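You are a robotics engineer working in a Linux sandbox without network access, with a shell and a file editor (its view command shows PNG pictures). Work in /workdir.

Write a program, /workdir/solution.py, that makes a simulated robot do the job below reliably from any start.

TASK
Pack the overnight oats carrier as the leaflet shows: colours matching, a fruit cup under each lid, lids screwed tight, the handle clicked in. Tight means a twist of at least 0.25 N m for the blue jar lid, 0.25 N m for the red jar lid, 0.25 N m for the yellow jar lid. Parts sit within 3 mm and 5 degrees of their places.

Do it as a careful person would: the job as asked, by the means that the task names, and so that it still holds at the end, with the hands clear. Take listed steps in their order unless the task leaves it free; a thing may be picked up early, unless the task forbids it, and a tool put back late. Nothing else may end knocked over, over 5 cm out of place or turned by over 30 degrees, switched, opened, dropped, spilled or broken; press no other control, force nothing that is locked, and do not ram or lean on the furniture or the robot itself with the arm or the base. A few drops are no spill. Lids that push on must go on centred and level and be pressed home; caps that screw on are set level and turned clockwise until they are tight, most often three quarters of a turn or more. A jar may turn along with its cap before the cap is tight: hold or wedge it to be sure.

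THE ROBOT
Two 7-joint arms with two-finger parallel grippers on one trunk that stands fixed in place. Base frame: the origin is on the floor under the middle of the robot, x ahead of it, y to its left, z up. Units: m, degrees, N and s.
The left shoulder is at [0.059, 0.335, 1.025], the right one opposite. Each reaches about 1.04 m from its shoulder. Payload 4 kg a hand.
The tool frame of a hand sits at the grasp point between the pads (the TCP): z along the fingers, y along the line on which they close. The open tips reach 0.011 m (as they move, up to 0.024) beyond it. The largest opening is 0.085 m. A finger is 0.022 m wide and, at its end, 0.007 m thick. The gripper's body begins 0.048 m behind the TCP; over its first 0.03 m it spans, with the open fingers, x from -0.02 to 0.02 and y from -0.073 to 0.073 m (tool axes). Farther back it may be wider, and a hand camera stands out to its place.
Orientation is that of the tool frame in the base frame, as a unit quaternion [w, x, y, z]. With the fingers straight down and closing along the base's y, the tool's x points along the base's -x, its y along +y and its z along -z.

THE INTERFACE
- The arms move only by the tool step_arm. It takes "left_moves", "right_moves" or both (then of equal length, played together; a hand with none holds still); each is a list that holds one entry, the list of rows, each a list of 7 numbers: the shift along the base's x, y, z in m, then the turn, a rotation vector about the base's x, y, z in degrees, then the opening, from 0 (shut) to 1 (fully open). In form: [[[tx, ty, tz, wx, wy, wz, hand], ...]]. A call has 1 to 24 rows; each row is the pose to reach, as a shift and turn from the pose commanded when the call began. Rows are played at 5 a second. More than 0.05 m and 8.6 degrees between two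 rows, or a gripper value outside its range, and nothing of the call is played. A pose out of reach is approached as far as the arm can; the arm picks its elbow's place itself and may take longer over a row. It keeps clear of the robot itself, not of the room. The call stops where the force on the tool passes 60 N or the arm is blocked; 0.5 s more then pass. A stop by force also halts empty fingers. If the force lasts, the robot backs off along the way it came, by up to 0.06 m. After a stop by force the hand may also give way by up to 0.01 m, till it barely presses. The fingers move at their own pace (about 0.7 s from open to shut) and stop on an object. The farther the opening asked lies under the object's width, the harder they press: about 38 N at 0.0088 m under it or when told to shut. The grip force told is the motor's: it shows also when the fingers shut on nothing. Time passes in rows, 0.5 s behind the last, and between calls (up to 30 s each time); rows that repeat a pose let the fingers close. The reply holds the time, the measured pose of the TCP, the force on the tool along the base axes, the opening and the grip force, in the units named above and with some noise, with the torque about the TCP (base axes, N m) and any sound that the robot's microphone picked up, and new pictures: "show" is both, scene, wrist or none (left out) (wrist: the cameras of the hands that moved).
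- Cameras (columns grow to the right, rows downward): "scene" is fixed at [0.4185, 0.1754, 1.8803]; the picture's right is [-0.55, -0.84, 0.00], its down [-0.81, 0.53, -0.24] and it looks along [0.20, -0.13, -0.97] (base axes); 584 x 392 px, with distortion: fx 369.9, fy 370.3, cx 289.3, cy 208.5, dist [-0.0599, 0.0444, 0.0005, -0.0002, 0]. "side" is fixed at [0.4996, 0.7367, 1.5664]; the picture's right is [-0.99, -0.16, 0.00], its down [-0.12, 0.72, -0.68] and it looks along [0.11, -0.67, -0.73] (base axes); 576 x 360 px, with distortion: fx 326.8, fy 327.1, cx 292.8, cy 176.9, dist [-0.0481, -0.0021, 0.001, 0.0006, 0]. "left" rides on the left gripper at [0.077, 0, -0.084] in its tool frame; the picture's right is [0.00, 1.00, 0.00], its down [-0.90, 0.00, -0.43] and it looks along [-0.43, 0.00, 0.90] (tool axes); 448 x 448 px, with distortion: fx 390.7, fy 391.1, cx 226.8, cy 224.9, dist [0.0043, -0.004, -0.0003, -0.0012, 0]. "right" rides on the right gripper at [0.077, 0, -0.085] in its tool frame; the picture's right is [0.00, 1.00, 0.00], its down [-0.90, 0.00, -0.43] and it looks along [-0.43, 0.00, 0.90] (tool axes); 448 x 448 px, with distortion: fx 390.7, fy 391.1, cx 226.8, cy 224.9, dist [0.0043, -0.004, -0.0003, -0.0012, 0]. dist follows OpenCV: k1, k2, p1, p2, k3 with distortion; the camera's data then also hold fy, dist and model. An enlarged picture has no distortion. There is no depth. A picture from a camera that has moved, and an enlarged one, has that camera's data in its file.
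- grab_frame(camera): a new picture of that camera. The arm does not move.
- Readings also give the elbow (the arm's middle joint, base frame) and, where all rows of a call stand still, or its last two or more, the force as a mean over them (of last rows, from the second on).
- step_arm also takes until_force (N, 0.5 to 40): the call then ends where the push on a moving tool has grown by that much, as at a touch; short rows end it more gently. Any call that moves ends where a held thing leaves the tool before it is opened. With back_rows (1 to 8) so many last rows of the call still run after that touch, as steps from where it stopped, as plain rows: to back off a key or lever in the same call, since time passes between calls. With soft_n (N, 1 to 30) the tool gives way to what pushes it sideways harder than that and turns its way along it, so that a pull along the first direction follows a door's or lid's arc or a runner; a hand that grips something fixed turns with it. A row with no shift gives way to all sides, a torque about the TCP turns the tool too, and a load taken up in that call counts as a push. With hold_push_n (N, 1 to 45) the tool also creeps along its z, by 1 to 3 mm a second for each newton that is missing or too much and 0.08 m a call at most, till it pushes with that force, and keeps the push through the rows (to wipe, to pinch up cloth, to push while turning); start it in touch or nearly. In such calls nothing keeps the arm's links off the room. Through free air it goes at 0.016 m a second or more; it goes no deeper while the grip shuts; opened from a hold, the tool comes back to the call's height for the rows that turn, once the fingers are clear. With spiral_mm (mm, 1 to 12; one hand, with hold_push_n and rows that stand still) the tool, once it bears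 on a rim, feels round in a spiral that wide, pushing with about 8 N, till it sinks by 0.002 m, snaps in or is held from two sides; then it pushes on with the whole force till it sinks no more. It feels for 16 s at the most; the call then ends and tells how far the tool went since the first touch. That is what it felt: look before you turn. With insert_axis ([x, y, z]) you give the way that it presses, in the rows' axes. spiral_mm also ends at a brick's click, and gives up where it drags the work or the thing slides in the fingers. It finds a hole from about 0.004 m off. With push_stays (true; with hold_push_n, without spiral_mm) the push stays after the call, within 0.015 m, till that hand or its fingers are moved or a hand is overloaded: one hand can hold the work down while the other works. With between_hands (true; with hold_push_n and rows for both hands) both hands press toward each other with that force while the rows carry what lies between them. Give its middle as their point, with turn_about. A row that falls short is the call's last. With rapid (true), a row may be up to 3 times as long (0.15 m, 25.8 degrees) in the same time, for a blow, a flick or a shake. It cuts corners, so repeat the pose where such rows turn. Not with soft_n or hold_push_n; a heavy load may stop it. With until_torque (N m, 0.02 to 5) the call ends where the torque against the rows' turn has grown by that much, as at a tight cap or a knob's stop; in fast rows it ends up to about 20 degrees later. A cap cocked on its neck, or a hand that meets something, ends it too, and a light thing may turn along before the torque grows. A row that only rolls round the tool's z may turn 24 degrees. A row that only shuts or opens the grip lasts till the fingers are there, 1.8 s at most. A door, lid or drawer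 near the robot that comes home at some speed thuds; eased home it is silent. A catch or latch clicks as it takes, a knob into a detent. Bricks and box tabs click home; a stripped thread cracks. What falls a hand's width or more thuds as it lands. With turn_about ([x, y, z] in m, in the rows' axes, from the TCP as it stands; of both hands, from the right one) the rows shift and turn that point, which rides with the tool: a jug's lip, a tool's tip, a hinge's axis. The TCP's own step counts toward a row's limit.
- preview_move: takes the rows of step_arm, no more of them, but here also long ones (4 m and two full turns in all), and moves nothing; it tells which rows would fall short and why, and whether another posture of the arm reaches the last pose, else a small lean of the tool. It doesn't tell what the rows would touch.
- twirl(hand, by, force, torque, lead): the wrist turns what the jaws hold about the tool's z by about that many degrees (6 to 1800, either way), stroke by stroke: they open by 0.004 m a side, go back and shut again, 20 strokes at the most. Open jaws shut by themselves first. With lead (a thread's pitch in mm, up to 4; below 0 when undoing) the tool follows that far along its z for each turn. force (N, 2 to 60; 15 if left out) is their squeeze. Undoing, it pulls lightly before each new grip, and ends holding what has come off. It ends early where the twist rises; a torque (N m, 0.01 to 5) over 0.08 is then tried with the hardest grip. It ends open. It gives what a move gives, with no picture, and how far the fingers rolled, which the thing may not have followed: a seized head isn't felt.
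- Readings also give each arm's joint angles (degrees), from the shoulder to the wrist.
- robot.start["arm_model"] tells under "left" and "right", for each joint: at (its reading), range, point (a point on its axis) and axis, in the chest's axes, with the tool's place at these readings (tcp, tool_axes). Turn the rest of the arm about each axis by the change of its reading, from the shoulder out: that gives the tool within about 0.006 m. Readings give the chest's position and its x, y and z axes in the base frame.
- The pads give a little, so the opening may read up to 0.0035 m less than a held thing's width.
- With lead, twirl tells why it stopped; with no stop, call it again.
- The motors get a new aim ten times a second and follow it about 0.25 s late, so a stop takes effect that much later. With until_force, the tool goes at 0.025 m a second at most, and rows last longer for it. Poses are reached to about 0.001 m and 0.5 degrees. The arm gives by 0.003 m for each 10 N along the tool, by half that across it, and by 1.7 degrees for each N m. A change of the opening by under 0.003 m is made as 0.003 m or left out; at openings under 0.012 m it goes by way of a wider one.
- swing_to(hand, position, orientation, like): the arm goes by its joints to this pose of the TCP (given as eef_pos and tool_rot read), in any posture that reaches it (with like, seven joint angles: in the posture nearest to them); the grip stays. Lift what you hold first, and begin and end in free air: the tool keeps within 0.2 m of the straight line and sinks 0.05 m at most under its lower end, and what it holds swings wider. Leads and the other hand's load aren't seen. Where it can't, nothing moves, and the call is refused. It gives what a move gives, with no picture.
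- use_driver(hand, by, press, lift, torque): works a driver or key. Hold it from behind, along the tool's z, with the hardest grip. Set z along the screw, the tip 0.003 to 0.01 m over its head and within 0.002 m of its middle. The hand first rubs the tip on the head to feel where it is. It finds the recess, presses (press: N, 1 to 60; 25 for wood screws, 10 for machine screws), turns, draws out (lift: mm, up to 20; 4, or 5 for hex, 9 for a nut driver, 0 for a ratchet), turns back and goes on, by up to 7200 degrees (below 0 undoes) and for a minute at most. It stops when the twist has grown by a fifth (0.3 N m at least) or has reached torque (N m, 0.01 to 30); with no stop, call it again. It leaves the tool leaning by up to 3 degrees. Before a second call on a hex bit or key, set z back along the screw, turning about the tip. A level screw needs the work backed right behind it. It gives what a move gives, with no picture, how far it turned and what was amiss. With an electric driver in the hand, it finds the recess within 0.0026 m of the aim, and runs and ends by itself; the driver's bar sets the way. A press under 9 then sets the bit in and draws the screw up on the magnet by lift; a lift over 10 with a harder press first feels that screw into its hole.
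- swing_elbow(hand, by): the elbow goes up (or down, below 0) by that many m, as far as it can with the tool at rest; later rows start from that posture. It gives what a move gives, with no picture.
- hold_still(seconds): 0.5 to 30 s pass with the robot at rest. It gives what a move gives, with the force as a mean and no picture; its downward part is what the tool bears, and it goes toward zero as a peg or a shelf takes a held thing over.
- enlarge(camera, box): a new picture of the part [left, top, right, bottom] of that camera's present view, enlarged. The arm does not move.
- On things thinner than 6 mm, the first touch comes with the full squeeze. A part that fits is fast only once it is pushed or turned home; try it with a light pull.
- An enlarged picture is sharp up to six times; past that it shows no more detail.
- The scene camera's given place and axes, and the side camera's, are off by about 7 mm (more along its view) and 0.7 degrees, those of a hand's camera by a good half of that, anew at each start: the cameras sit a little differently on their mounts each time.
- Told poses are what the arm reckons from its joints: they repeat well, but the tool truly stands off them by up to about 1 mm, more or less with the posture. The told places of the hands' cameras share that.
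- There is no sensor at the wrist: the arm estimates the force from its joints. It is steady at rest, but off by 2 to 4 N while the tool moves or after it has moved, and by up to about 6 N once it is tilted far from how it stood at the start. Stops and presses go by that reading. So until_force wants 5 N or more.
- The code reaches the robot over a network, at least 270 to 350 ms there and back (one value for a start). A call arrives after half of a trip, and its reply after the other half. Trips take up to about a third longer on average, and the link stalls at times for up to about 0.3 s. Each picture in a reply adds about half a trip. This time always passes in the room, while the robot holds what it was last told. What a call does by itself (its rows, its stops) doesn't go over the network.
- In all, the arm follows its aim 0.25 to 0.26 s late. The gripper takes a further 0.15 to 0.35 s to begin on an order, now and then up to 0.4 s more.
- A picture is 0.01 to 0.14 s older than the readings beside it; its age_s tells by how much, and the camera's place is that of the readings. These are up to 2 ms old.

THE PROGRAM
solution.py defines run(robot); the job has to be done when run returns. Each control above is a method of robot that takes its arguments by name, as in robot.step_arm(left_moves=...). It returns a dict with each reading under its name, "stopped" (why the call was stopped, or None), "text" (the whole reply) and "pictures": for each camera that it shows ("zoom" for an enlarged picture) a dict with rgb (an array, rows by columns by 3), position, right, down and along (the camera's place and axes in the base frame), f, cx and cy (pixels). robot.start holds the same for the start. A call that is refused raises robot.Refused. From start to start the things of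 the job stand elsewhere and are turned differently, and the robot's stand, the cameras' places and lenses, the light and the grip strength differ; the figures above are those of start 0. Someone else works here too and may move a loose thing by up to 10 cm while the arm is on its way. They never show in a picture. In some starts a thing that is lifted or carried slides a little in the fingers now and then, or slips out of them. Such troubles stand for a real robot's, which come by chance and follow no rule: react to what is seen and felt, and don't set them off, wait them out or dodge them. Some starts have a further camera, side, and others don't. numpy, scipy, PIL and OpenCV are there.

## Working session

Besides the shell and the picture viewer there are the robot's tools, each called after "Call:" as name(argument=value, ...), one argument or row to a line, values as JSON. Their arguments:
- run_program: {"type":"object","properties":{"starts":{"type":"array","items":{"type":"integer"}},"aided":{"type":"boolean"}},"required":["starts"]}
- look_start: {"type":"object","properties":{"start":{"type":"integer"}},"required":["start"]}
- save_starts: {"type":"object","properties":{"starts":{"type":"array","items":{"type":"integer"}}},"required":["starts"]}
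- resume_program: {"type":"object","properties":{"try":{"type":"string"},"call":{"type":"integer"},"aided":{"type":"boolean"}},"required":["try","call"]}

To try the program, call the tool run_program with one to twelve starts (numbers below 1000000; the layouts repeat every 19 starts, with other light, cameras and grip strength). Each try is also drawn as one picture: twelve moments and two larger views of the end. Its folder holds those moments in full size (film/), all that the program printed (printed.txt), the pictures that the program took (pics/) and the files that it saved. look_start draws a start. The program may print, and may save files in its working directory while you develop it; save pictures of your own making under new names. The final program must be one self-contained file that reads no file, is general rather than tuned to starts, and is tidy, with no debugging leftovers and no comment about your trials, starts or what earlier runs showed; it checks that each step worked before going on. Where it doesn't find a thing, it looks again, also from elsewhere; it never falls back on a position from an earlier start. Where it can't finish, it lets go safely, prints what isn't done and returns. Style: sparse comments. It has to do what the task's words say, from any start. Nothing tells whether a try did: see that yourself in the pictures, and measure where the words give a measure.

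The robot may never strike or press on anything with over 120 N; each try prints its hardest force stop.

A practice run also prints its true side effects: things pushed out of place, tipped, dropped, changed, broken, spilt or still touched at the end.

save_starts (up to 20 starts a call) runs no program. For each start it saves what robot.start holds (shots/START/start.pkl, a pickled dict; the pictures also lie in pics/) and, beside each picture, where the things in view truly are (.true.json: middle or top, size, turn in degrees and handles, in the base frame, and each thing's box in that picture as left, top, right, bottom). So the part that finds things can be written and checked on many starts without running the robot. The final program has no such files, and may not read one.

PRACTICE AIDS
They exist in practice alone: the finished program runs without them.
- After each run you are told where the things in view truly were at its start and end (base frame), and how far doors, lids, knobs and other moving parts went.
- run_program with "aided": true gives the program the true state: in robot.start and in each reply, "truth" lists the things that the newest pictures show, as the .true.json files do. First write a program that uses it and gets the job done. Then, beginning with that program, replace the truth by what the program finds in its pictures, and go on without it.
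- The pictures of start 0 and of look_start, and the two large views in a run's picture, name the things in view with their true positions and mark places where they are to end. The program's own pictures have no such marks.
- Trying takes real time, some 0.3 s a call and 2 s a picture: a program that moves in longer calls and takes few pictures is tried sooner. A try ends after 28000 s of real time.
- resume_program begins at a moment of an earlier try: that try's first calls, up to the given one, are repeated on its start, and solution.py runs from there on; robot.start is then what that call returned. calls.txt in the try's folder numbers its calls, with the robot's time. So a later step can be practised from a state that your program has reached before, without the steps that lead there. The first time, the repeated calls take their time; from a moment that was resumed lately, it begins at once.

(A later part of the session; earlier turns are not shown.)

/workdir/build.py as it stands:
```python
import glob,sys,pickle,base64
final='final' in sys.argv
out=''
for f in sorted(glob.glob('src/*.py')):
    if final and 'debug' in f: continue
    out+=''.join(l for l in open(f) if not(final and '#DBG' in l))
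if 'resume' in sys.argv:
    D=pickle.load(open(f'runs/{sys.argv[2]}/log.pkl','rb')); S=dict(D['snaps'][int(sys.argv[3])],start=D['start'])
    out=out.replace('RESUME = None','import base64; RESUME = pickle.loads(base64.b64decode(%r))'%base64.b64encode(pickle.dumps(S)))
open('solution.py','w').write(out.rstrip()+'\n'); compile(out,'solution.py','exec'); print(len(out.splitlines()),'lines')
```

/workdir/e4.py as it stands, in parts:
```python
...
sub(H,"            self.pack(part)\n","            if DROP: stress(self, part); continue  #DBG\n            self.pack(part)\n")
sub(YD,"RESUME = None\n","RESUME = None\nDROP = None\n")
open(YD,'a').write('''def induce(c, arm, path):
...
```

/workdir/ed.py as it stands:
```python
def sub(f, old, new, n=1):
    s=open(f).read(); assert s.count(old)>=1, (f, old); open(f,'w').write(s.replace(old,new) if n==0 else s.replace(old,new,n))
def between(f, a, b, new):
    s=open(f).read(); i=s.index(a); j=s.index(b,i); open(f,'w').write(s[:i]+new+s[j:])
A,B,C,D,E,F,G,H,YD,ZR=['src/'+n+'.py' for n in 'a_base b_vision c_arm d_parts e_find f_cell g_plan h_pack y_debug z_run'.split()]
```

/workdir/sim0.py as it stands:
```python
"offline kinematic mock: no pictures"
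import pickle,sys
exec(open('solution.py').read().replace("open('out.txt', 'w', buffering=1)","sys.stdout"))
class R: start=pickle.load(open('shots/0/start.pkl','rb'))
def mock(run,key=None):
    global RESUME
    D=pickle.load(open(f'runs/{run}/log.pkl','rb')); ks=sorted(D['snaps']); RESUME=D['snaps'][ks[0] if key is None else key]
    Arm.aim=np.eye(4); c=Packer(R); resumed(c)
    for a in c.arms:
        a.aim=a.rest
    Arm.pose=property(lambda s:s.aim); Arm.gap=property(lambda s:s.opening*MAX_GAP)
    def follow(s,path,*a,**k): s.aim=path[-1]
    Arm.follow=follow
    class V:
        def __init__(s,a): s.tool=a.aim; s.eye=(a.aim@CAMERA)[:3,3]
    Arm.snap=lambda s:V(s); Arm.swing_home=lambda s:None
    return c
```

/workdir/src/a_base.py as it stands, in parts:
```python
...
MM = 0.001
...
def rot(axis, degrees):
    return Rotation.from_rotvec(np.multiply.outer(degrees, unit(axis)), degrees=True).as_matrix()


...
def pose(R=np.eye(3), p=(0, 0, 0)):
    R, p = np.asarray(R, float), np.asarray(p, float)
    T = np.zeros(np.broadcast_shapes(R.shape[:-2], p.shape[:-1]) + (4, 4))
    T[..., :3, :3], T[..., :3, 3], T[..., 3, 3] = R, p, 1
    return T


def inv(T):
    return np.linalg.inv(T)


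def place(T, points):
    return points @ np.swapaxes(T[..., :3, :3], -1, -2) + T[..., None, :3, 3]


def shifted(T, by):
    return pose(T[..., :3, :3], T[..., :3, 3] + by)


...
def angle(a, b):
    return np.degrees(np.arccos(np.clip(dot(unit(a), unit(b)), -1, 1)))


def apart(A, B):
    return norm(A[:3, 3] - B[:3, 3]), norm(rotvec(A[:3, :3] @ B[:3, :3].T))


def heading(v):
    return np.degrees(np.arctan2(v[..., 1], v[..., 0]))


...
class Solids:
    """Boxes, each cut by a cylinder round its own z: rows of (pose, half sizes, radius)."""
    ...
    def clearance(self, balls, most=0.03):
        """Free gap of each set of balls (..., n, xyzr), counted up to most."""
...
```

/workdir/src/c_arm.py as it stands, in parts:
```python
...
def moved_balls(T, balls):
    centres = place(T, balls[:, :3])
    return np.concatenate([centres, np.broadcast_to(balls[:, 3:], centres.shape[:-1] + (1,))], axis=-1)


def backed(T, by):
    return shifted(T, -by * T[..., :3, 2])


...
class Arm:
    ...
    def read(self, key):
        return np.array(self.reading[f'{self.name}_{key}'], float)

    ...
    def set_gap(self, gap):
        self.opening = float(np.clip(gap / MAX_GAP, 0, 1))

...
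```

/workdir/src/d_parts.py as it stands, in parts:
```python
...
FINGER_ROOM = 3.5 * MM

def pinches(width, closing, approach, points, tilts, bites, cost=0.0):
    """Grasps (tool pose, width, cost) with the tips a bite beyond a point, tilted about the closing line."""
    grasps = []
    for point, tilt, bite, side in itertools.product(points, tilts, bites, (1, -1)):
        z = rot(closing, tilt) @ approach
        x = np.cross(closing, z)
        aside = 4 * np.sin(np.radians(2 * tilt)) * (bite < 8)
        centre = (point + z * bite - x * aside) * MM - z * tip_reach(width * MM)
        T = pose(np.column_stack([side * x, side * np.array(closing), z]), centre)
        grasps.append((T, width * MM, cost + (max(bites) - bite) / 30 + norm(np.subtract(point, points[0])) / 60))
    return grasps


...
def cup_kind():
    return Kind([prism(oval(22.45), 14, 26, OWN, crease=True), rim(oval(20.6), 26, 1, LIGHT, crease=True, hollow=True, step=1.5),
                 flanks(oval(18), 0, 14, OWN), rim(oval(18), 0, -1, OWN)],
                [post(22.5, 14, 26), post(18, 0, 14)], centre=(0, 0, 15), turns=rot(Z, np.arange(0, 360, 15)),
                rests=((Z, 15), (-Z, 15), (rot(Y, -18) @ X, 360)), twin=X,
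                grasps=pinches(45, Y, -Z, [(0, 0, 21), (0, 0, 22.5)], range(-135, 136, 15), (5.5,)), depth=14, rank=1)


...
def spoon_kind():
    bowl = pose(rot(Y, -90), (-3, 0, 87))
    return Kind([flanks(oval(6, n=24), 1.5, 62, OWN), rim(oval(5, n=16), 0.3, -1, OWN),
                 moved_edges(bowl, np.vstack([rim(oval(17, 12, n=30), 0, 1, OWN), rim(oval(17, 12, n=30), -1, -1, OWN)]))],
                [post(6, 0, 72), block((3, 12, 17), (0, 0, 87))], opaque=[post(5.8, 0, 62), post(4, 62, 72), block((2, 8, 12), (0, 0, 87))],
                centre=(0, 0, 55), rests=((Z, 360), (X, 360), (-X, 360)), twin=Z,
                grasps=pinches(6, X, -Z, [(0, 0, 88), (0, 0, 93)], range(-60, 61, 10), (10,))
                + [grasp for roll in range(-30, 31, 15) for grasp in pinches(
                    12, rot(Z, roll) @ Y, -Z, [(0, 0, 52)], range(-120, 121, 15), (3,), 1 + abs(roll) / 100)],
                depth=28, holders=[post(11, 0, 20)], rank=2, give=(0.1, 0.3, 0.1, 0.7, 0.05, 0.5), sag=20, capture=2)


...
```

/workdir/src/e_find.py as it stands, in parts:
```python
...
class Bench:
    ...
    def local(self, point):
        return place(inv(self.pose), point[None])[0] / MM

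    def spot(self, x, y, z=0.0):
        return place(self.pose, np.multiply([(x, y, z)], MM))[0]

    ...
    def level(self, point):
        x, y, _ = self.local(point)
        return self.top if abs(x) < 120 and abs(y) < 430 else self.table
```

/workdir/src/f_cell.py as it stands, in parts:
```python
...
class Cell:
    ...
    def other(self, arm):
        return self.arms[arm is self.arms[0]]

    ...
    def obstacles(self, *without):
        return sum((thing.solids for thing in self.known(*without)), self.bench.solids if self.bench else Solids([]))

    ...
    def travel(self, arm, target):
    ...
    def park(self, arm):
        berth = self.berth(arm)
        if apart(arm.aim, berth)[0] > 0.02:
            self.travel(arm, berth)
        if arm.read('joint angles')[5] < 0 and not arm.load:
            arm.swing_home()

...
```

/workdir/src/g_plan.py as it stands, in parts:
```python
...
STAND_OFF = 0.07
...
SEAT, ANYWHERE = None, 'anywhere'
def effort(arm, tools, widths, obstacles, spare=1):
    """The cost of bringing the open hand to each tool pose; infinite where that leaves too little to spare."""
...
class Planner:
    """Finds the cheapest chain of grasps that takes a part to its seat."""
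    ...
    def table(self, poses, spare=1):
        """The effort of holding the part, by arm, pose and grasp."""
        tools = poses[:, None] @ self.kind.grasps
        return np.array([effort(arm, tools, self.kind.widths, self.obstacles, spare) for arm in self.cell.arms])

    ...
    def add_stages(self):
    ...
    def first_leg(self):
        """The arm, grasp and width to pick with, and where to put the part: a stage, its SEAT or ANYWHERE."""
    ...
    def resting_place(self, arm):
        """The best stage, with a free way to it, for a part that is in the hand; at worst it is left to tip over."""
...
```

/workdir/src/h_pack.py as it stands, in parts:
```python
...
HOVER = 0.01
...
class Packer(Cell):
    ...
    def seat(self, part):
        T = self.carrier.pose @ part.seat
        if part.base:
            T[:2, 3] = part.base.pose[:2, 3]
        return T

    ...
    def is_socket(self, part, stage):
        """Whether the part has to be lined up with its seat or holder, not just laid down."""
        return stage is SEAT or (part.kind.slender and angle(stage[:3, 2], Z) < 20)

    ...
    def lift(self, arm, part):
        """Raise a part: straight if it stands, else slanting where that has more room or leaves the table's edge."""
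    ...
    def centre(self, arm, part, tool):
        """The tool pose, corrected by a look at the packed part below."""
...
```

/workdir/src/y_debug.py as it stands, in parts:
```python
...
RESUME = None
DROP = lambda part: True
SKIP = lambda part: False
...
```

```bash
cd /workdir && cp -r src src_019 && python3 - <<'E'
from ed import *
sub(YD,"DROP = lambda part: True","DROP = None")
E
python3 build.py && cat > t24.py <<'E'
"random fallen poses -> chain of legs (offline). usage: t24.py 'name' rest_index n [run]"
exec(open('sim0.py').read())
import time
verbose='-v' in sys.argv
if not verbose: log=lambda *a:None
name,ri,n=sys.argv[1],int(sys.argv[2]),int(sys.argv[3]); runs=['018_start39','018_start40','018_start41','018_start43','018_start46','018_start49']
def chain(c,p):
    out=[]; failures=0
    for k in range(7):
        try:
            arm,G,wd,st=Planner(c,p,failures).first_leg()
            arm.width=wd; c.park(c.other(arm)); arm.set_gap(arm.width+2*FINGER_ROOM)
            c.travel(arm,backed(p.pose@G,STAND_OFF)); arm.aim=p.pose@G
            arm.load,arm.hold=p,inv(G); arm.set_gap(arm.width); c.lift(arm,p); p.pose=arm.aim@arm.hold
            tag=arm.name[0]+str(int(angle((arm.aim)[:3,2],-Z)))
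            if st is ANYWHERE: st=Planner(c,p,failures).resting_place(arm); tag+='R'
            tools=(c.seat(p) if st is None else st)@p.kind.turns@inv(arm.hold)
            costs=effort(arm,tools,arm.width,c.obstacles(p),0); h=HOVER+(p.kind.depth+p.kind.sag)*c.is_socket(p,st)
            shift,turn=np.array([apart(shifted(tool,h*Z),arm.aim) for tool in tools]).T
            tool=tools[np.argmin(costs+np.minimum(turn/4+shift*100,3))]
            c.travel(arm,shifted(tool,(h+.012)*Z))
            p.pose=tool@arm.hold; arm.load=None; arm.aim=backed(tool,STAND_OFF)
            out.append(tag+'>'+str(int(angle(tool[:3,2],-Z)))+f'({angle(p.pose[:3,2],Z):.0f})')
            if st is None: return True,out
        except Trouble as e:
            out.append(str(e)); failures+=1
            for a in c.arms: a.load=None; a.aim=a.rest
            if failures>1: break
    return False,out
good=0
for i in range(n):
    rng=np.random.default_rng(i); c=mock(runs[i%6]); p=[q for q in c.parts if q.name==name][0]
    for q in c.parts[:c.parts.index(p)]: q.pose=c.seat(q); q.packed=True
    things=Solids(c.obstacles(p).rows[2:]); side=np.sign(c.bench.local(p.middle)[1])
    while 1:
        T=pose(rot(Z,rng.uniform(0,360)))@p.kind.rests[ri][0]; spot=c.bench.spot(rng.uniform(-160,100),side*rng.uniform(0,420))
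        T[:2,3]=spot[:2]-place(T,p.kind.centre[None])[0,:2]; T[2,3]=c.bench.level(spot)-place(T,p.kind.hull)[:,2].min()
        if c.obstacles(p).clearance(moved_balls(T,p.kind.balls))>-1e-4 and things.clearance(moved_balls(T,p.kind.balls))>.002: break
    p.pose=T; t=time.time(); ok,out=chain(c,p); good+=ok
    print(i,'ok  ' if ok else 'FAIL',c.bench.local(spot)[:2].round(),int(heading(T[:3,2])),round(time.time()-t),out,flush=True)
print(name,ri,good,'of',n)
E
(timeout 550 python3 t24.py 'red spoon' 1 8 > /tmp/a.txt 2>&1 &  timeout 550 python3 t24.py 'blue cup' 1 5 > /tmp/b.txt 2>&1; wait); cat /tmp/a.txt /tmp/b.txt
```

```text
1901 lines
0 FAIL [  51. -383.] -174 17 ['r5R>5(90)', 'r2R>2(90)', 'r2R>2(90)', 'r2R>2(90)', 'r2R>2(90)', 'r2R>2(90)', 'r2R>2(90)']
1 FAIL [ -79. -178.] 161 16 ['r2R>2(90)', 'r2R>2(90)', 'r2R>2(90)', 'r2R>2(90)', 'r2R>2(90)', 'r2R>2(90)', 'r2R>2(90)']
2 FAIL [ -82. -342.] -85 14 ['r2R>2(90)', 'r2R>2(90)', 'r2R>2(90)', 'r2R>2(90)', 'r2R>2(90)', 'r2R>2(90)', 'r2R>2(90)']
3 FAIL [ -98. -337.] -149 14 ['r2R>2(90)', 'r2R>2(90)', 'r2R>2(90)', 'r2R>2(90)', 'r2R>2(90)', 'r2R>2(90)', 'r2R>2(90)']
4 FAIL [ -27. -410.] 159 15 ['r2R>2(90)', 'r2R>2(90)', 'r2R>2(90)', 'r2R>2(90)', 'r2R>2(90)', 'r2R>2(90)', 'r2R>2(90)']
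5 FAIL [  50. -216.] 109 21 ['r3R>3(90)', 'r2R>2(90)', 'r2R>2(90)', 'r2R>2(90)', 'r2R>2(90)', 'r2R>2(90)', 'r2R>2(90)']
6 FAIL [  97. -266.] -45 19 ['r14R>14(90)', 'r2R>2(90)', 'r2R>2(90)', 'r2R>2(90)', 'r2R>2(90)', 'r2R>2(90)', 'r2R>2(90)']
7 FAIL [  73. -326.] 45 17 ['r14R>14(90)', 'r2R>2(90)', 'r2R>2(90)', 'r2R>2(90)', 'r2R>2(90)', 'r2R>2(90)', 'r2R>2(90)']
red spoon 1 0 of 8
0 FAIL [ 51. 383.] -84 63 ['l8R>8(180)', 'l2R>2(180)', 'l2R>2(180)', 'l2R>2(180)', 'l2R>2(180)', 'l2R>2(180)', 'l2R>2(180)']
1 FAIL [87. 61.] 94 68 ['l38R>38(180)', 'l11R>11(180)', 'r0R>0(180)', 'r0R>0(180)', 'r0R>0(180)', 'r0R>0(180)', 'r0R>0(180)']
2 FAIL [-82. 342.] 4 63 ['l0R>0(180)', 'l0R>0(180)', 'l0R>0(180)', 'l0R>0(180)', 'l0R>0(180)', 'l0R>0(180)', 'l0R>0(180)']
3 FAIL [-98. 337.] -59 70 ['l0R>0(180)', 'l0R>0(180)', 'l0R>0(180)', 'l0R>0(180)', 'l0R>0(180)', 'l0R>0(180)', 'l0R>0(180)']
4 FAIL [-115.  366.] -161 64 ['l0R>0(180)', 'l0R>0(180)', 'l0R>0(180)', 'l0R>0(180)', 'l0R>0(180)', 'l0R>0(180)', 'l0R>0(180)']
blue cup 1 0 of 5
```

```bash
cd /workdir && python3 - <<'E'
from ed import *
sub(D,"""range(-135, 136, 15), (5.5,)), depth=14, rank=1)""","""range(-135, 136, 15), (5.5,))
                + pinches(36, Y, -Z, [(0, 0, 6)], range(105, 256, 15), (1,), 1), depth=14, rank=1)""")
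sub(D,"range(-120, 121, 15), (3,), 1 + abs(roll) / 100)]","range(-120, 121, 15), (3, 0.5), 1 + abs(roll) / 100)]")
E
python3 build.py; (timeout 550 python3 t24.py 'red spoon' 1 16 > /tmp/a.txt 2>&1 &  timeout 550 python3 t24.py 'blue cup' 1 10 > /tmp/b.txt 2>&1; wait); cat /tmp/a.txt /tmp/b.txt
```

```text
1902 lines
0 ok   [  51. -383.] -174 1 ['r29>59(0)', 'r19>20(0)']
1 ok   [ -79. -178.] 161 1 ['r29>60(0)', 'r19>20(0)']
2 ok   [ -82. -342.] -85 1 ['r44>44(0)', 'r29>30(0)']
3 ok   [ -98. -337.] -149 1 ['r29>60(0)', 'r20>20(0)']
4 ok   [ -27. -410.] 159 1 ['r29>60(0)', 'r29>30(0)']
5 ok   [  50. -216.] 109 4 ['r0>0(90)', 'r44>45(0)', 'r19>20(0)']
6 ok   [  97. -266.] -45 2 ['r15>15(90)', 'r29>59(0)', 'r19>20(0)']
7 ok   [  73. -326.] 45 2 ['r15>15(90)', 'r29>60(0)', 'r19>20(0)']
8 FAIL [  97. -134.] -62 7 ['no grasp reaches it', 'no grasp reaches it']
9 ok   [ -85. -253.] 133 1 ['r29>60(0)', 'r20>20(0)']
10 ok   [-106. -348.] 164 1 ['r29>60(0)', 'r29>30(0)']
11 ok   [ -30. -253.] -133 1 ['r30>60(0)', 'r19>20(0)']
12 ok   [-159. -227.] 128 1 ['r29>59(0)', 'r19>20(0)']
13 ok   [-140. -398.] -85 5 ['r4R>25(106)', 'r56>60(0)', 'r19>20(0)']
14 ok   [ -66. -295.] 119 1 ['r44>44(0)', 'r29>30(0)']
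15 ok   [ -70. -192.] 78 2 ['r0>0(90)', 'r29>60(0)', 'r20>20(0)']
red spoon 1 15 of 16
0 FAIL [ 51. 383.] -84 73 ['l7R>7(180)', 'l0R>0(180)', 'l0R>0(180)', 'l0R>0(180)', 'l0R>0(180)', 'l0R>0(180)', 'l0R>0(180)']
1 FAIL [87. 61.] 94 80 ['l17R>17(180)', 'l12R>12(180)', 'r0R>0(180)', 'r0R>0(180)', 'r0R>0(180)', 'r0R>0(180)', 'r0R>0(180)']
2 FAIL [-82. 342.] 4 71 ['l0R>0(180)', 'l0R>0(180)', 'l0R>0(180)', 'l0R>0(180)', 'l0R>0(180)', 'l0R>0(180)', 'l0R>0(180)']
3 FAIL [-98. 337.] -59 75 ['l0R>0(180)', 'l0R>0(180)', 'l0R>0(180)', 'l0R>0(180)', 'l0R>0(180)', 'l0R>0(180)', 'l0R>0(180)']
4 FAIL [-115.  366.] -161 90 ['l0R>0(180)', 'l0R>0(180)', 'l0R>0(180)', 'l0R>0(180)', 'l0R>0(180)', 'l0R>0(180)', 'l0R>0(180)']
5 FAIL [ 50. 216.] -160 73 ['l10R>10(180)', 'r0R>0(180)', 'r0R>0(180)', 'r0R>0(180)', 'r0R>0(180)', 'r0R>0(180)', 'r0R>0(180)']
6 FAIL [ 97. 266.] 44 68 ['l19R>19(180)', 'l13R>13(180)', 'l1R>1(180)', 'l0R>0(180)', 'l0R>0(180)', 'l0R>0(180)', 'l0R>0(180)']
```

```bash
cd /workdir && cat > t25.py <<'E'
exec(open('sim0.py').read())
c=mock('018_start39'); p=[q for q in c.parts if q.name=='blue cup'][0]
for q in c.parts[:c.parts.index(p)]: q.pose=c.seat(q); q.packed=True
k=p.kind
for G,w,co in zip(k.grasps,k.widths,k.costs): print(w,(G[:3,3]/MM).round(1),angle(G[:3,2],-Z).round(),G[:3,0].round(2),round(co,2))
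P=Planner(c,p,0); P.add_stages(); print(np.isfinite(P.onward[0]).astype(int))
for T,v,o in list(zip(P.targets,P.values,P.onward))[1:]: print((T[:3,3]/MM).round(),angle(T[:3,2],Z).round(),heading(T[:3,2]).round(),round(v,1),np.isfinite(P.table(T@k.turns).min((0,1))).astype(int))
E
python3 t25.py | head -70
```

```text
0.045 [-14.8   0.   11.9] 135.0 [ 0.71  0.   -0.71] 1.5
0.045 [-14.8   0.   11.9] 135.0 [-0.71 -0.    0.71] 0.0
0.045 [-16.4   0.   15.5] 120.0 [ 0.5   0.   -0.87] 0.0
0.045 [-16.4   0.   15.5] 120.0 [-0.5  -0.    0.87] 0.0
0.045 [-16.8   0.   18.6] 105.0 [ 0.26  0.   -0.97] 0.0
0.045 [-16.8   0.   18.6] 105.0 [-0.26 -0.    0.97] 0.0
0.045 [-16.9   0.   21. ] 90.0 [-0.  0. -1.] 0.0
0.045 [-16.9   0.   21. ] 90.0 [ 0. -0.  1.] 0.0
0.045 [-16.8   0.   23.4] 75.0 [-0.26  0.   -0.97] 0.0
0.045 [-16.8   0.   23.4] 75.0 [ 0.26 -0.    0.97] 0.0
0.045 [-16.4   0.   26.5] 60.0 [-0.5   0.   -0.87] 0.0
0.045 [-16.4   0.   26.5] 60.0 [ 0.5  -0.    0.87] 0.66
0.045 [-14.8   0.   30.1] 45.0 [-0.71  0.   -0.71] 0.0
0.045 [-14.8   0.   30.1] 45.0 [ 0.71 -0.    0.71] 1.5
0.045 [-11.5   0.   33.9] 30.0 [-0.87  0.   -0.5 ] 0.0
0.045 [-11.5   0.   33.9] 30.0 [ 0.87 -0.    0.5 ] 1.5
0.045 [-6.3  0.  36.8] 15.0 [-0.97  0.   -0.26] 0.0
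0.045 [-6.3  0.  36.8] 15.0 [ 0.97 -0.    0.26] 0.92
0.045 [ 0.   0.  37.9] 0.0 [-1.  0.  0.] 0.0
0.045 [-14.8   0.   13.4] 135.0 [ 0.71  0.   -0.71] 1.52
0.045 [-14.8   0.   13.4] 135.0 [-0.71 -0.    0.71] 0.02
0.045 [-16.4   0.   17. ] 120.0 [ 0.5   0.   -0.87] 0.02
0.045 [-16.4   0.   17. ] 120.0 [-0.5  -0.    0.87] 0.02
0.045 [-16.8   0.   20.1] 105.0 [ 0.26  0.   -0.97] 0.02
0.045 [-16.8   0.   20.1] 105.0 [-0.26 -0.    0.97] 0.02
0.045 [-16.9   0.   22.5] 90.0 [-0.  0. -1.] 0.02
0.045 [-16.9   0.   22.5] 90.0 [ 0. -0.  1.] 0.02
0.045 [-16.8   0.   24.9] 75.0 [-0.26  0.   -0.97] 0.02
0.045 [-16.8   0.   24.9] 75.0 [ 0.26 -0.    0.97] 0.02
0.045 [-16.4   0.   28. ] 60.0 [-0.5   0.   -0.87] 0.02
0.045 [-16.4   0.   28. ] 60.0 [ 0.5  -0.    0.87] 0.71
0.045 [-14.8   0.   31.6] 45.0 [-0.71  0.   -0.71] 0.02
0.045 [-14.8   0.   31.6] 45.0 [ 0.71 -0.    0.71] 1.52
0.045 [-11.5   0.   35.4] 30.0 [-0.87  0.   -0.5 ] 0.02
0.045 [-11.5   0.   35.4] 30.0 [ 0.87 -0.    0.5 ] 1.52
0.045 [-6.3  0.  38.3] 15.0 [-0.97  0.   -0.26] 0.02
0.045 [-6.3  0.  38.3] 15.0 [ 0.97 -0.    0.26] 0.96
0.045 [ 0.   0.  39.4] 0.0 [-1.  0.  0.] 0.02
0.036000000000000004 [ 14.3   0.  -11.9] 150.0 [ 0.87 -0.    0.5 ] 1.0
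0.036000000000000004 [ 14.3   0.  -11.9] 150.0 [-0.87  0.   -0.5 ] 2.5
0.036000000000000004 [  7.8   0.  -15.4] 165.0 [ 0.97 -0.    0.26] 1.0
0.036000000000000004 [  7.8   0.  -15.4] 165.0 [-0.97  0.   -0.26] 1.65
0.036000000000000004 [  0.    0.  -16.7] 180.0 [ 1. -0.  0.] 1.0
[[0 0 0 0 0 0 0 0 0 0 1 1 1 1 1 1 1 1 1 0 0 0 0 0 0 0 0 0 0 1 1 1 1 1 1 1 1 1 0 0 0 0 0]
 [0 0 0 0 0 0 0 0 0 0 1 1 1 1 1 1 1 1 1 0 0 0 0 0 0 0 0 0 0 1 1 1 1 1 1 1 1 1 0 0 0 0 0]]
[760. 149. 754.] 0.0 0.0 3.5 [0 0 0 0 0 0 0 0 0 0 0 1 1 1 1 1 1 1 0 0 0 0 0 0 0 0 0 0 0 0 1 1 1 1 1 1 1 0 0 0 0 0 0]
[760. 149. 780.] 180.0 -90.0 inf [0 0 0 0 0 0 0 0 0 0 0 0 0 0 0 0 0 0 0 0 0 0 0 0 0 0 0 0 0 0 0 0 0 0 0 0 0 0 1 1 1 1 0]
[774. 149. 771.] 72.0 -180.0 4.5 [0 0 0 0 0 0 0 0 1 0 1 1 1 1 1 0 0 0 0 0 0 0 0 0 0 0 0 1 0 1 1 1 1 1 0 0 0 0 0 0 0 0 0]
[770. 159. 771.] 72.0 -135.0 4.3 [0 0 0 0 0 0 1 1 1 1 1 1 1 1 1 0 0 0 0 0 0 0 0 0 0 1 1 1 1 1 1 1 1 1 0 0 0 0 0 0 0 0 0]
[760. 163. 771.] 72.0 -90.0 5.2 [0 1 1 1 1 1 1 1 1 1 1 1 1 1 0 0 0 0 0 0 1 1 1 1 1 1 1 1 1 1 1 1 1 0 0 0 0 0 0 0 0 0 0]
[749. 159. 771.] 72.0 -45.0 7.6 [0 0 1 1 1 1 1 1 1 1 0 0 0 0 0 0 0 0 0 0 0 1 1 1 1 1 1 1 1 0 0 0 0 0 0 0 0 0 0 0 0 0 0]
[745. 149. 771.] 72.0 0.0 7.6 [0 0 0 0 0 1 1 1 0 1 0 0 0 0 0 0 0 0 0 0 0 0 0 0 1 1 1 0 1 0 0 0 0 0 0 0 0 0 0 0 0 0 0]
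[749. 139. 771.] 72.0 45.0 5.8 [0 0 0 1 1 1 1 1 1 1 1 1 0 0 0 0 0 0 0 0 0 0 1 1 1 1 1 1 1 1 1 0 0 0 0 0 0 0 0 0 0 0 0]
[760. 135. 771.] 72.0 90.0 4.5 [0 0 0 0 1 1 1 1 1 1 1 1 1 1 1 1 1 0 0 0 0 0 0 1 1 1 1 1 1 1 1 1 1 1 1 1 0 0 0 0 0 0 0]
[770. 139. 771.] 72.0 135.0 4.4 [0 0 0 0 0 0 0 0 1 1 1 1 1 1 1 1 0 0 0 0 0 0 0 0 0 0 0 1 1 1 1 1 1 1 1 1 1 0 0 0 0 0 0]
[ 538. -230.  739.] 0.0 0.0 4.9 [0 0 0 0 0 0 0 0 0 0 0 1 1 1 1 1 1 1 1 0 0 0 0 0 0 0 0 0 0 0 1 1 1 1 1 1 1 1 0 0 0 0 0]
[ 538. -230.  765.] 180.0 -90.0 inf [0 0 0 0 0 0 0 0 0 0 0 0 0 0 0 0 0 0 0 0 0 0 0 0 0 0 0 0 0 0 0 0 0 0 0 0 0 0 1 1 1 1 1]
[ 553. -230.  756.] 72.0 -180.0 5.8 [0 0 0 0 1 0 1 1 1 1 1 1 1 1 1 1 1 1 0 0 0 0 0 1 0 1 1 1 1 1 1 1 1 1 1 1 1 0 0 0 0 0 0]
[ 549. -220.  756.] 72.0 -135.0 6.1 [0 0 0 0 0 1 1 1 1 1 1 1 1 1 1 1 0 0 0 0 0 0 0 0 1 1 1 1 1 1 1 1 1 1 1 0 0 0 0 0 0 0 0]
[ 538. -216.  756.] 72.0 -90.0 6.1 [0 1 1 1 1 1 1 1 1 1 1 1 1 1 1 1 1 0 0 0 1 1 1 1 1 1 1 1 1 1 1 1 1 1 1 1 0 0 0 0 0 0 0]
[ 528. -220.  756.] 72.0 -45.0 6.3 [0 1 1 1 1 1 1 1 1 1 1 1 1 1 1 0 0 0 0 0 1 1 1 1 1 1 1 1 1 1 1 1 1 1 0 0 0 0 0 0 0 0 0]
[ 524. -230.  756.] 72.0 0.0 7.0 [0 1 1 1 1 1 1 1 1 1 1 1 1 1 0 0 0 0 0 0 1 1 1 1 1 1 1 1 1 1 1 1 1 0 0 0 0 0 0 0 0 0 0]
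[ 528. -240.  756.] 72.0 45.0 6.3 [0 1 1 1 1 1 1 1 1 1 1 1 1 0 0 0 0 0 0 0 1 1 1 1 1 1 1 1 1 1 1 1 0 0 0 0 0 0 0 0 0 0 0]
[ 538. -245.  756.] 72.0 90.0 5.8 [0 1 1 1 1 1 1 1 1 1 1 1 1 1 1 1 1 1 0 0 1 1 1 1 1 1 1 1 1 1 1 1 1 1 1 1 1 0 0 0 0 0 0]
[ 549. -240.  756.] 72.0 135.0 6.0 [0 0 0 1 1 1 1 1 1 1 1 1 1 1 1 1 1 1 0 0 0 0 1 1 1 1 1 1 1 1 1 1 1 1 1 1 1 0 0 0 0 0 0]
[540. 150. 739.] 0.0 0.0 4.8 [0 0 0 0 0 0 0 0 0 0 0 1 1 1 1 1 1 1 1 0 0 0 0 0 0 0 0 0 0 0 1 1 1 1 1 1 1 1 0 0 0 0 0]
[540. 150. 765.] 180.0 -90.0 inf [0 0 0 0 0 0 0 0 0 0 0 0 0 0 0 0 0 0 0 0 0 0 0 0 0 0 0 0 0 0 0 0 0 0 0 0 0 0 1 1 1 1 1]
[554. 150. 756.] 72.0 -180.0 5.8 [0 0 0 0 1 0 1 1 1 1 1 1 1 1 1 1 1 1 0 0 0 0 0 1 0 1 1 1 1 1 1 1 1 1 1 1 1 0 0 0 0 0 0]
[550. 160. 756.] 72.0 -135.0 5.9 [0 0 1 0 1 1 1 1 1 1 1 1 1 1 1 1 1 1 0 0 0 1 0 1 1 1 1 1 1 1 1 1 1 1 1 1 1 0 0 0 0 0 0]
[540. 164. 756.] 72.0 -90.0 5.9 [0 1 1 1 1 1 1 1 1 1 1 1 1 1 1 1 1 1 0 0 1 1 1 1 1 1 1 1 1 1 1 1 1 1 1 1 1 0 0 0 0 0 0]Exception ignored on flushing sys.stdout:
BrokenPipeError: [Errno 32] Broken pipe
```

```bash
cd /workdir && python3 - <<'E'
from ed import *
sub(D,"pinches(36, Y, -Z, [(0, 0, 6)], range(105, 256, 15), (1,), 1)","pinches(45, Y, -Z, [(0, 0, 15.5)], range(120, 241, 15), (5.5,), 0.5, skew=-4)")
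sub(D,"bites, cost=0.0):","bites, cost=0.0, skew=4):")
sub(D,"aside = 4 * np.sin","aside = skew * np.sin")
E
python3 build.py; (timeout 570 python3 t24.py 'blue cup' 1 10 > /tmp/b.txt 2>&1 & (timeout 250 python3 t24.py 'blue cup' 2 10;  timeout 300 python3 t24.py 'red spoon' 2 16) > /tmp/a.txt 2>&1; wait); cat /tmp/a.txt /tmp/b.txt
```

```text
1902 lines
0 ok   [ 51. 383.] -174 0 ['l12>60(0)']
1 ok   [87. 61.] 4 3 ['l18>17(72)', 'l42>29(0)']
2 ok   [-82. 342.] -85 0 ['l42>29(0)']
3 ok   [-98. 337.] -149 0 ['r44>30(0)']
4 ok   [ -2. 158.] -150 0 ['l27>44(0)']
5 ok   [ 50. 216.] 109 0 ['l42>30(0)']
6 ok   [ 97. 266.] -45 3 ['l20>17(72)', 'l42>30(0)']
7 ok   [ 73. 326.] 45 0 ['l21>60(0)']
8 ok   [-110.  342.] -113 0 ['l43>29(0)']
9 ok   [-85. 253.] 133 0 ['l28>45(0)']
blue cup 2 10 of 10
0 ok   [  51. -383.] 5 2 ['r0>0(90)', 'r29>59(0)', 'r19>20(0)']
1 FAIL [ 87. -61.] -175 7 ['no grasp reaches it', 'no grasp reaches it']
2 ok   [ -82. -342.] 94 1 ['l44>44(0)', 'r30>30(0)']
3 ok   [ -98. -337.] 30 1 ['r29>60(0)', 'r20>20(0)']
4 ok   [ -27. -410.] -20 2 ['r0>0(90)', 'r29>60(0)', 'l39>39(0)']
5 ok   [  50. -216.] -70 6 ['r1R>1(90)', 'l29>59(0)', 'r20>20(0)']
6 ok   [  97. -266.] 134 2 ['r14>14(90)', 'r44>44(0)', 'r19>20(0)']
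7 ok   [  73. -326.] -134 1 ['r44>44(0)', 'r20>20(0)']
8 FAIL [  66. -164.] -76 7 ['no grasp reaches it', 'no grasp reaches it']
9 ok   [ -85. -253.] -46 1 ['r29>60(0)', 'r20>20(0)']
10 ok   [-106. -348.] -15 2 ['r0>0(90)', 'l44>44(0)', 'r30>30(0)']
11 ok   [ -30. -253.] 46 3 ['r0>0(90)', 'l29>59(0)', 'r20>20(0)']
12 FAIL [ 86. -80.] 90 6 ['no grasp reaches it', 'no grasp reaches it']
13 ok   [-140. -398.] 94 3 ['r14>14(90)', 'r29>59(0)', 'r20>20(0)']
14 ok   [ -66. -295.] -60 1 ['r29>59(0)', 'r29>30(0)']
15 ok   [  43. -354.] -8 2 ['r0>0(90)', 'r29>60(0)', 'r20>20(0)']
red spoon 2 13 of 16
0 ok   [ 51. 383.] -84 3 ['l45>62(72)', 'r21>60(0)']
1 ok   [87. 61.] 94 7 ['l45>45(180)', 'l60>47(72)', 'r44>30(0)']
2 ok   [-82. 342.] 4 3 ['l60>47(72)', 'l42>29(0)']
3 ok   [-98. 337.] -59 3 ['l60>47(72)', 'r42>30(0)']
4 ok   [-115.  366.] -161 3 ['l60>47(72)', 'l42>29(0)']
5 ok   [ 50. 216.] -160 3 ['l60>47(72)', 'l42>30(0)']
6 ok   [ 97. 266.] 44 3 ['r45>62(72)', 'l12>59(0)']
7 ok   [ 73. 326.] 135 3 ['l45>62(72)', 'r21>59(0)']
8 ok   [-110.  342.] -23 3 ['l60>47(72)', 'l42>29(0)']
9 ok   [-85. 253.] -136 3 ['l60>47(72)', 'r42>30(0)']
blue cup 1 10 of 10
```

```bash
cd /workdir && ((timeout 140 python3 t24.py 'red jar' 1 12; timeout 140 python3 t24.py 'red jar' 2 8; timeout 140 python3 t24.py 'left ice pack' 1 12; timeout 140 python3 t24.py 'right ice pack' 2 8) > /tmp/b.txt 2>&1 & (timeout 200 python3 t24.py 'red lid' 1 8;  timeout 200 python3 t24.py 'red lid' 2 8; timeout 150 python3 t24.py 'handle' 1 6) > /tmp/a.txt 2>&1; wait); cat /tmp/a.txt /tmp/b.txt
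```

```text
0 ok   [  64. -227.] -26 15 ['r7R>7(180)', 'r45>44(90)', 'r45>45(0)']
1 ok   [ 87. -61.] 94 6 ['l45>46(90)', 'l45>45(0)']
2 ok   [ -82. -342.] 4 5 ['l45>44(90)', 'r45>45(0)']
3 ok   [ -98. -337.] -59 5 ['r45>44(90)', 'r44>45(0)']
4 ok   [ -27. -410.] -110 5 ['r45>44(90)', 'l45>44(0)']
5 ok   [  50. -216.] -160 19 ['r4R>4(180)', 'l45>44(90)', 'r45>45(0)']
6 ok   [  97. -266.] 44 15 ['r17R>17(180)', 'r44>44(90)', 'r45>45(0)']
7 ok   [  73. -326.] 135 4 ['r45>46(90)', 'l45>44(0)']
red lid 1 8 of 8
0 ok   [  64. -227.] -116 10 ['r6R>6(90)', 'r46>45(0)']
1 ok   [ 87. -61.] 4 6 ['r29>29(90)', 'r45>45(0)']
2 ok   [ -82. -342.] -85 0 ['r45>45(0)']
3 ok   [ -98. -337.] -149 0 ['r31>60(0)']
4 ok   [ -27. -410.] 159 0 ['l45>44(0)']
5 ok   [  50. -216.] 109 13 ['r8R>8(90)', 'r46>45(0)']
6 ok   [ -71. -155.] 13 5 ['r19>0(90)', 'r46>45(0)']
7 ok   [  73. -326.] 45 5 ['r5>0(90)', 'l44>44(0)']
red lid 2 8 of 8
0 ok   [-60. 419.] 41 4 ['there is no place to set it down', 'l17R>9(74)', 'r21>52(0)']
1 ok   [-92. 315.] -106 2 ['l5R>20(78)', 'l34>50(0)']
2 ok   [-82. 342.] -85 2 ['there is no place to set it down', 'l52>43(0)']
3 ok   [-98. 337.] -149 2 ['l4R>22(77)', 'l33>50(0)']
4 ok   [-115. -366.] 108 3 ['r4R>28(98)', 'r63>35(0)']
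5 ok   [ -58. -207.] 123 7 ['r4R>27(104)', 'l41>61(0)']
handle 1 6 of 6
0 ok   [ 14. 272.] -135 2 ['l8R>8(90)', 'r44>45(0)']
1 ok   [87. 61.] 4 2 ['l29>29(90)', 'l44>44(0)']
2 ok   [-82. 342.] -85 1 ['l0>0(90)', 'l44>44(0)']
3 ok   [-98. 337.] -149 0 ['r44>45(0)']
4 ok   [-115.  366.] 108 0 ['l44>44(0)']
5 ok   [ 50. 216.] 109 0 ['l44>44(0)']
6 ok   [ 97. 266.] -45 2 ['l27R>27(90)', 'l44>44(0)']
7 ok   [ 73. 326.] 45 1 ['l15>15(90)', 'l44>44(0)']
8 ok   [-110.  342.] -113 0 ['r44>45(0)']
9 ok   [-85. 253.] 133 0 ['l0>0(90)', 'r44>45(0)']
10 ok   [-106.  348.] 164 1 ['l0>0(90)', 'l44>44(0)']
11 ok   [-64. 215.] 43 1 ['l0>0(90)', 'l44>44(0)']
red jar 1 12 of 12
0 ok   [ 30. 228.] 128 1 ['l45>44(90)', 'r44>45(0)']
1 ok   [87. 61.] 94 7 ['l26R>26(180)', 'r60>29(90)', 'l44>44(0)']
2 ok   [-82. 342.] 4 1 ['l45>44(90)', 'r44>45(0)']
3 ok   [-98. 337.] -59 1 ['l45>44(90)', 'r44>45(0)']
4 ok   [-115.  366.] -161 1 ['l45>44(90)', 'r44>45(0)']
5 ok   [ 50. 216.] -160 1 ['l60>29(90)', 'l44>44(0)']
6 ok   [-74. 286.] 152 1 ['l45>44(90)', 'r44>45(0)']
7 ok   [ 73. 326.] 135 1 ['l45>44(90)', 'r44>45(0)']
red jar 2 8 of 8
0 ok   [ 51. 383.] -84 1 ['l30>59(0)', 'r14>15(0)']
1 ok   [87. 61.] 94 6 ['l18R>18(90)', 'r45>45(0)', 'l14>15(0)']
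2 ok   [-82. 342.] 4 2 ['l0>0(90)', 'l45>45(0)', 'l0>0(0)']
3 ok   [-98. 337.] -59 1 ['l30>59(0)', 'r14>15(0)']
4 ok   [-27. 410.] -110 1 ['l44>45(0)', 'l0>0(0)']
5 ok   [ 50. 216.] -160 1 ['r44>45(0)', 'l0>0(0)']
6 ok   [ 97. 266.] 44 1 ['l45>45(0)', 'l14>15(0)']
7 ok   [ 73. 326.] 135 1 ['l44>45(0)', 'l14>15(0)']
8 ok   [ 97. 134.] 27 3 ['l30>59(0)', 'l0>0(0)']
9 ok   [-85. 253.] -136 1 ['l29>59(0)', 'r14>15(0)']
10 ok   [-106.  348.] -105 1 ['l29>59(0)', 'l0>0(0)']
11 ok   [-30. 253.] -43 1 ['l30>59(0)', 'l14>15(0)']
left ice pack 1 12 of 12
0 ok   [  51. -383.] -174 1 ['r29>59(0)', 'r0>0(0)']
1 ok   [ 87. -61.] 4 4 ['r30>59(0)', 'r14>15(0)']
2 ok   [ -82. -342.] -85 1 ['l45>45(0)', 'l14>14(0)']
3 ok   [ -98. -337.] -149 1 ['r29>59(0)', 'r0>0(0)']
4 ok   [ -27. -410.] 159 1 ['l44>45(0)', 'l14>14(0)']
5 ok   [  50. -216.] 109 3 ['r0>0(90)', 'l44>45(0)', 'l14>14(0)']
6 ok   [  97. -266.] -45 2 ['r14>14(90)', 'r44>45(0)', 'r0>0(0)']
7 ok   [  73. -326.] 45 1 ['r60>29(0)', 'r14>15(0)']
right ice pack 2 8 of 8
```

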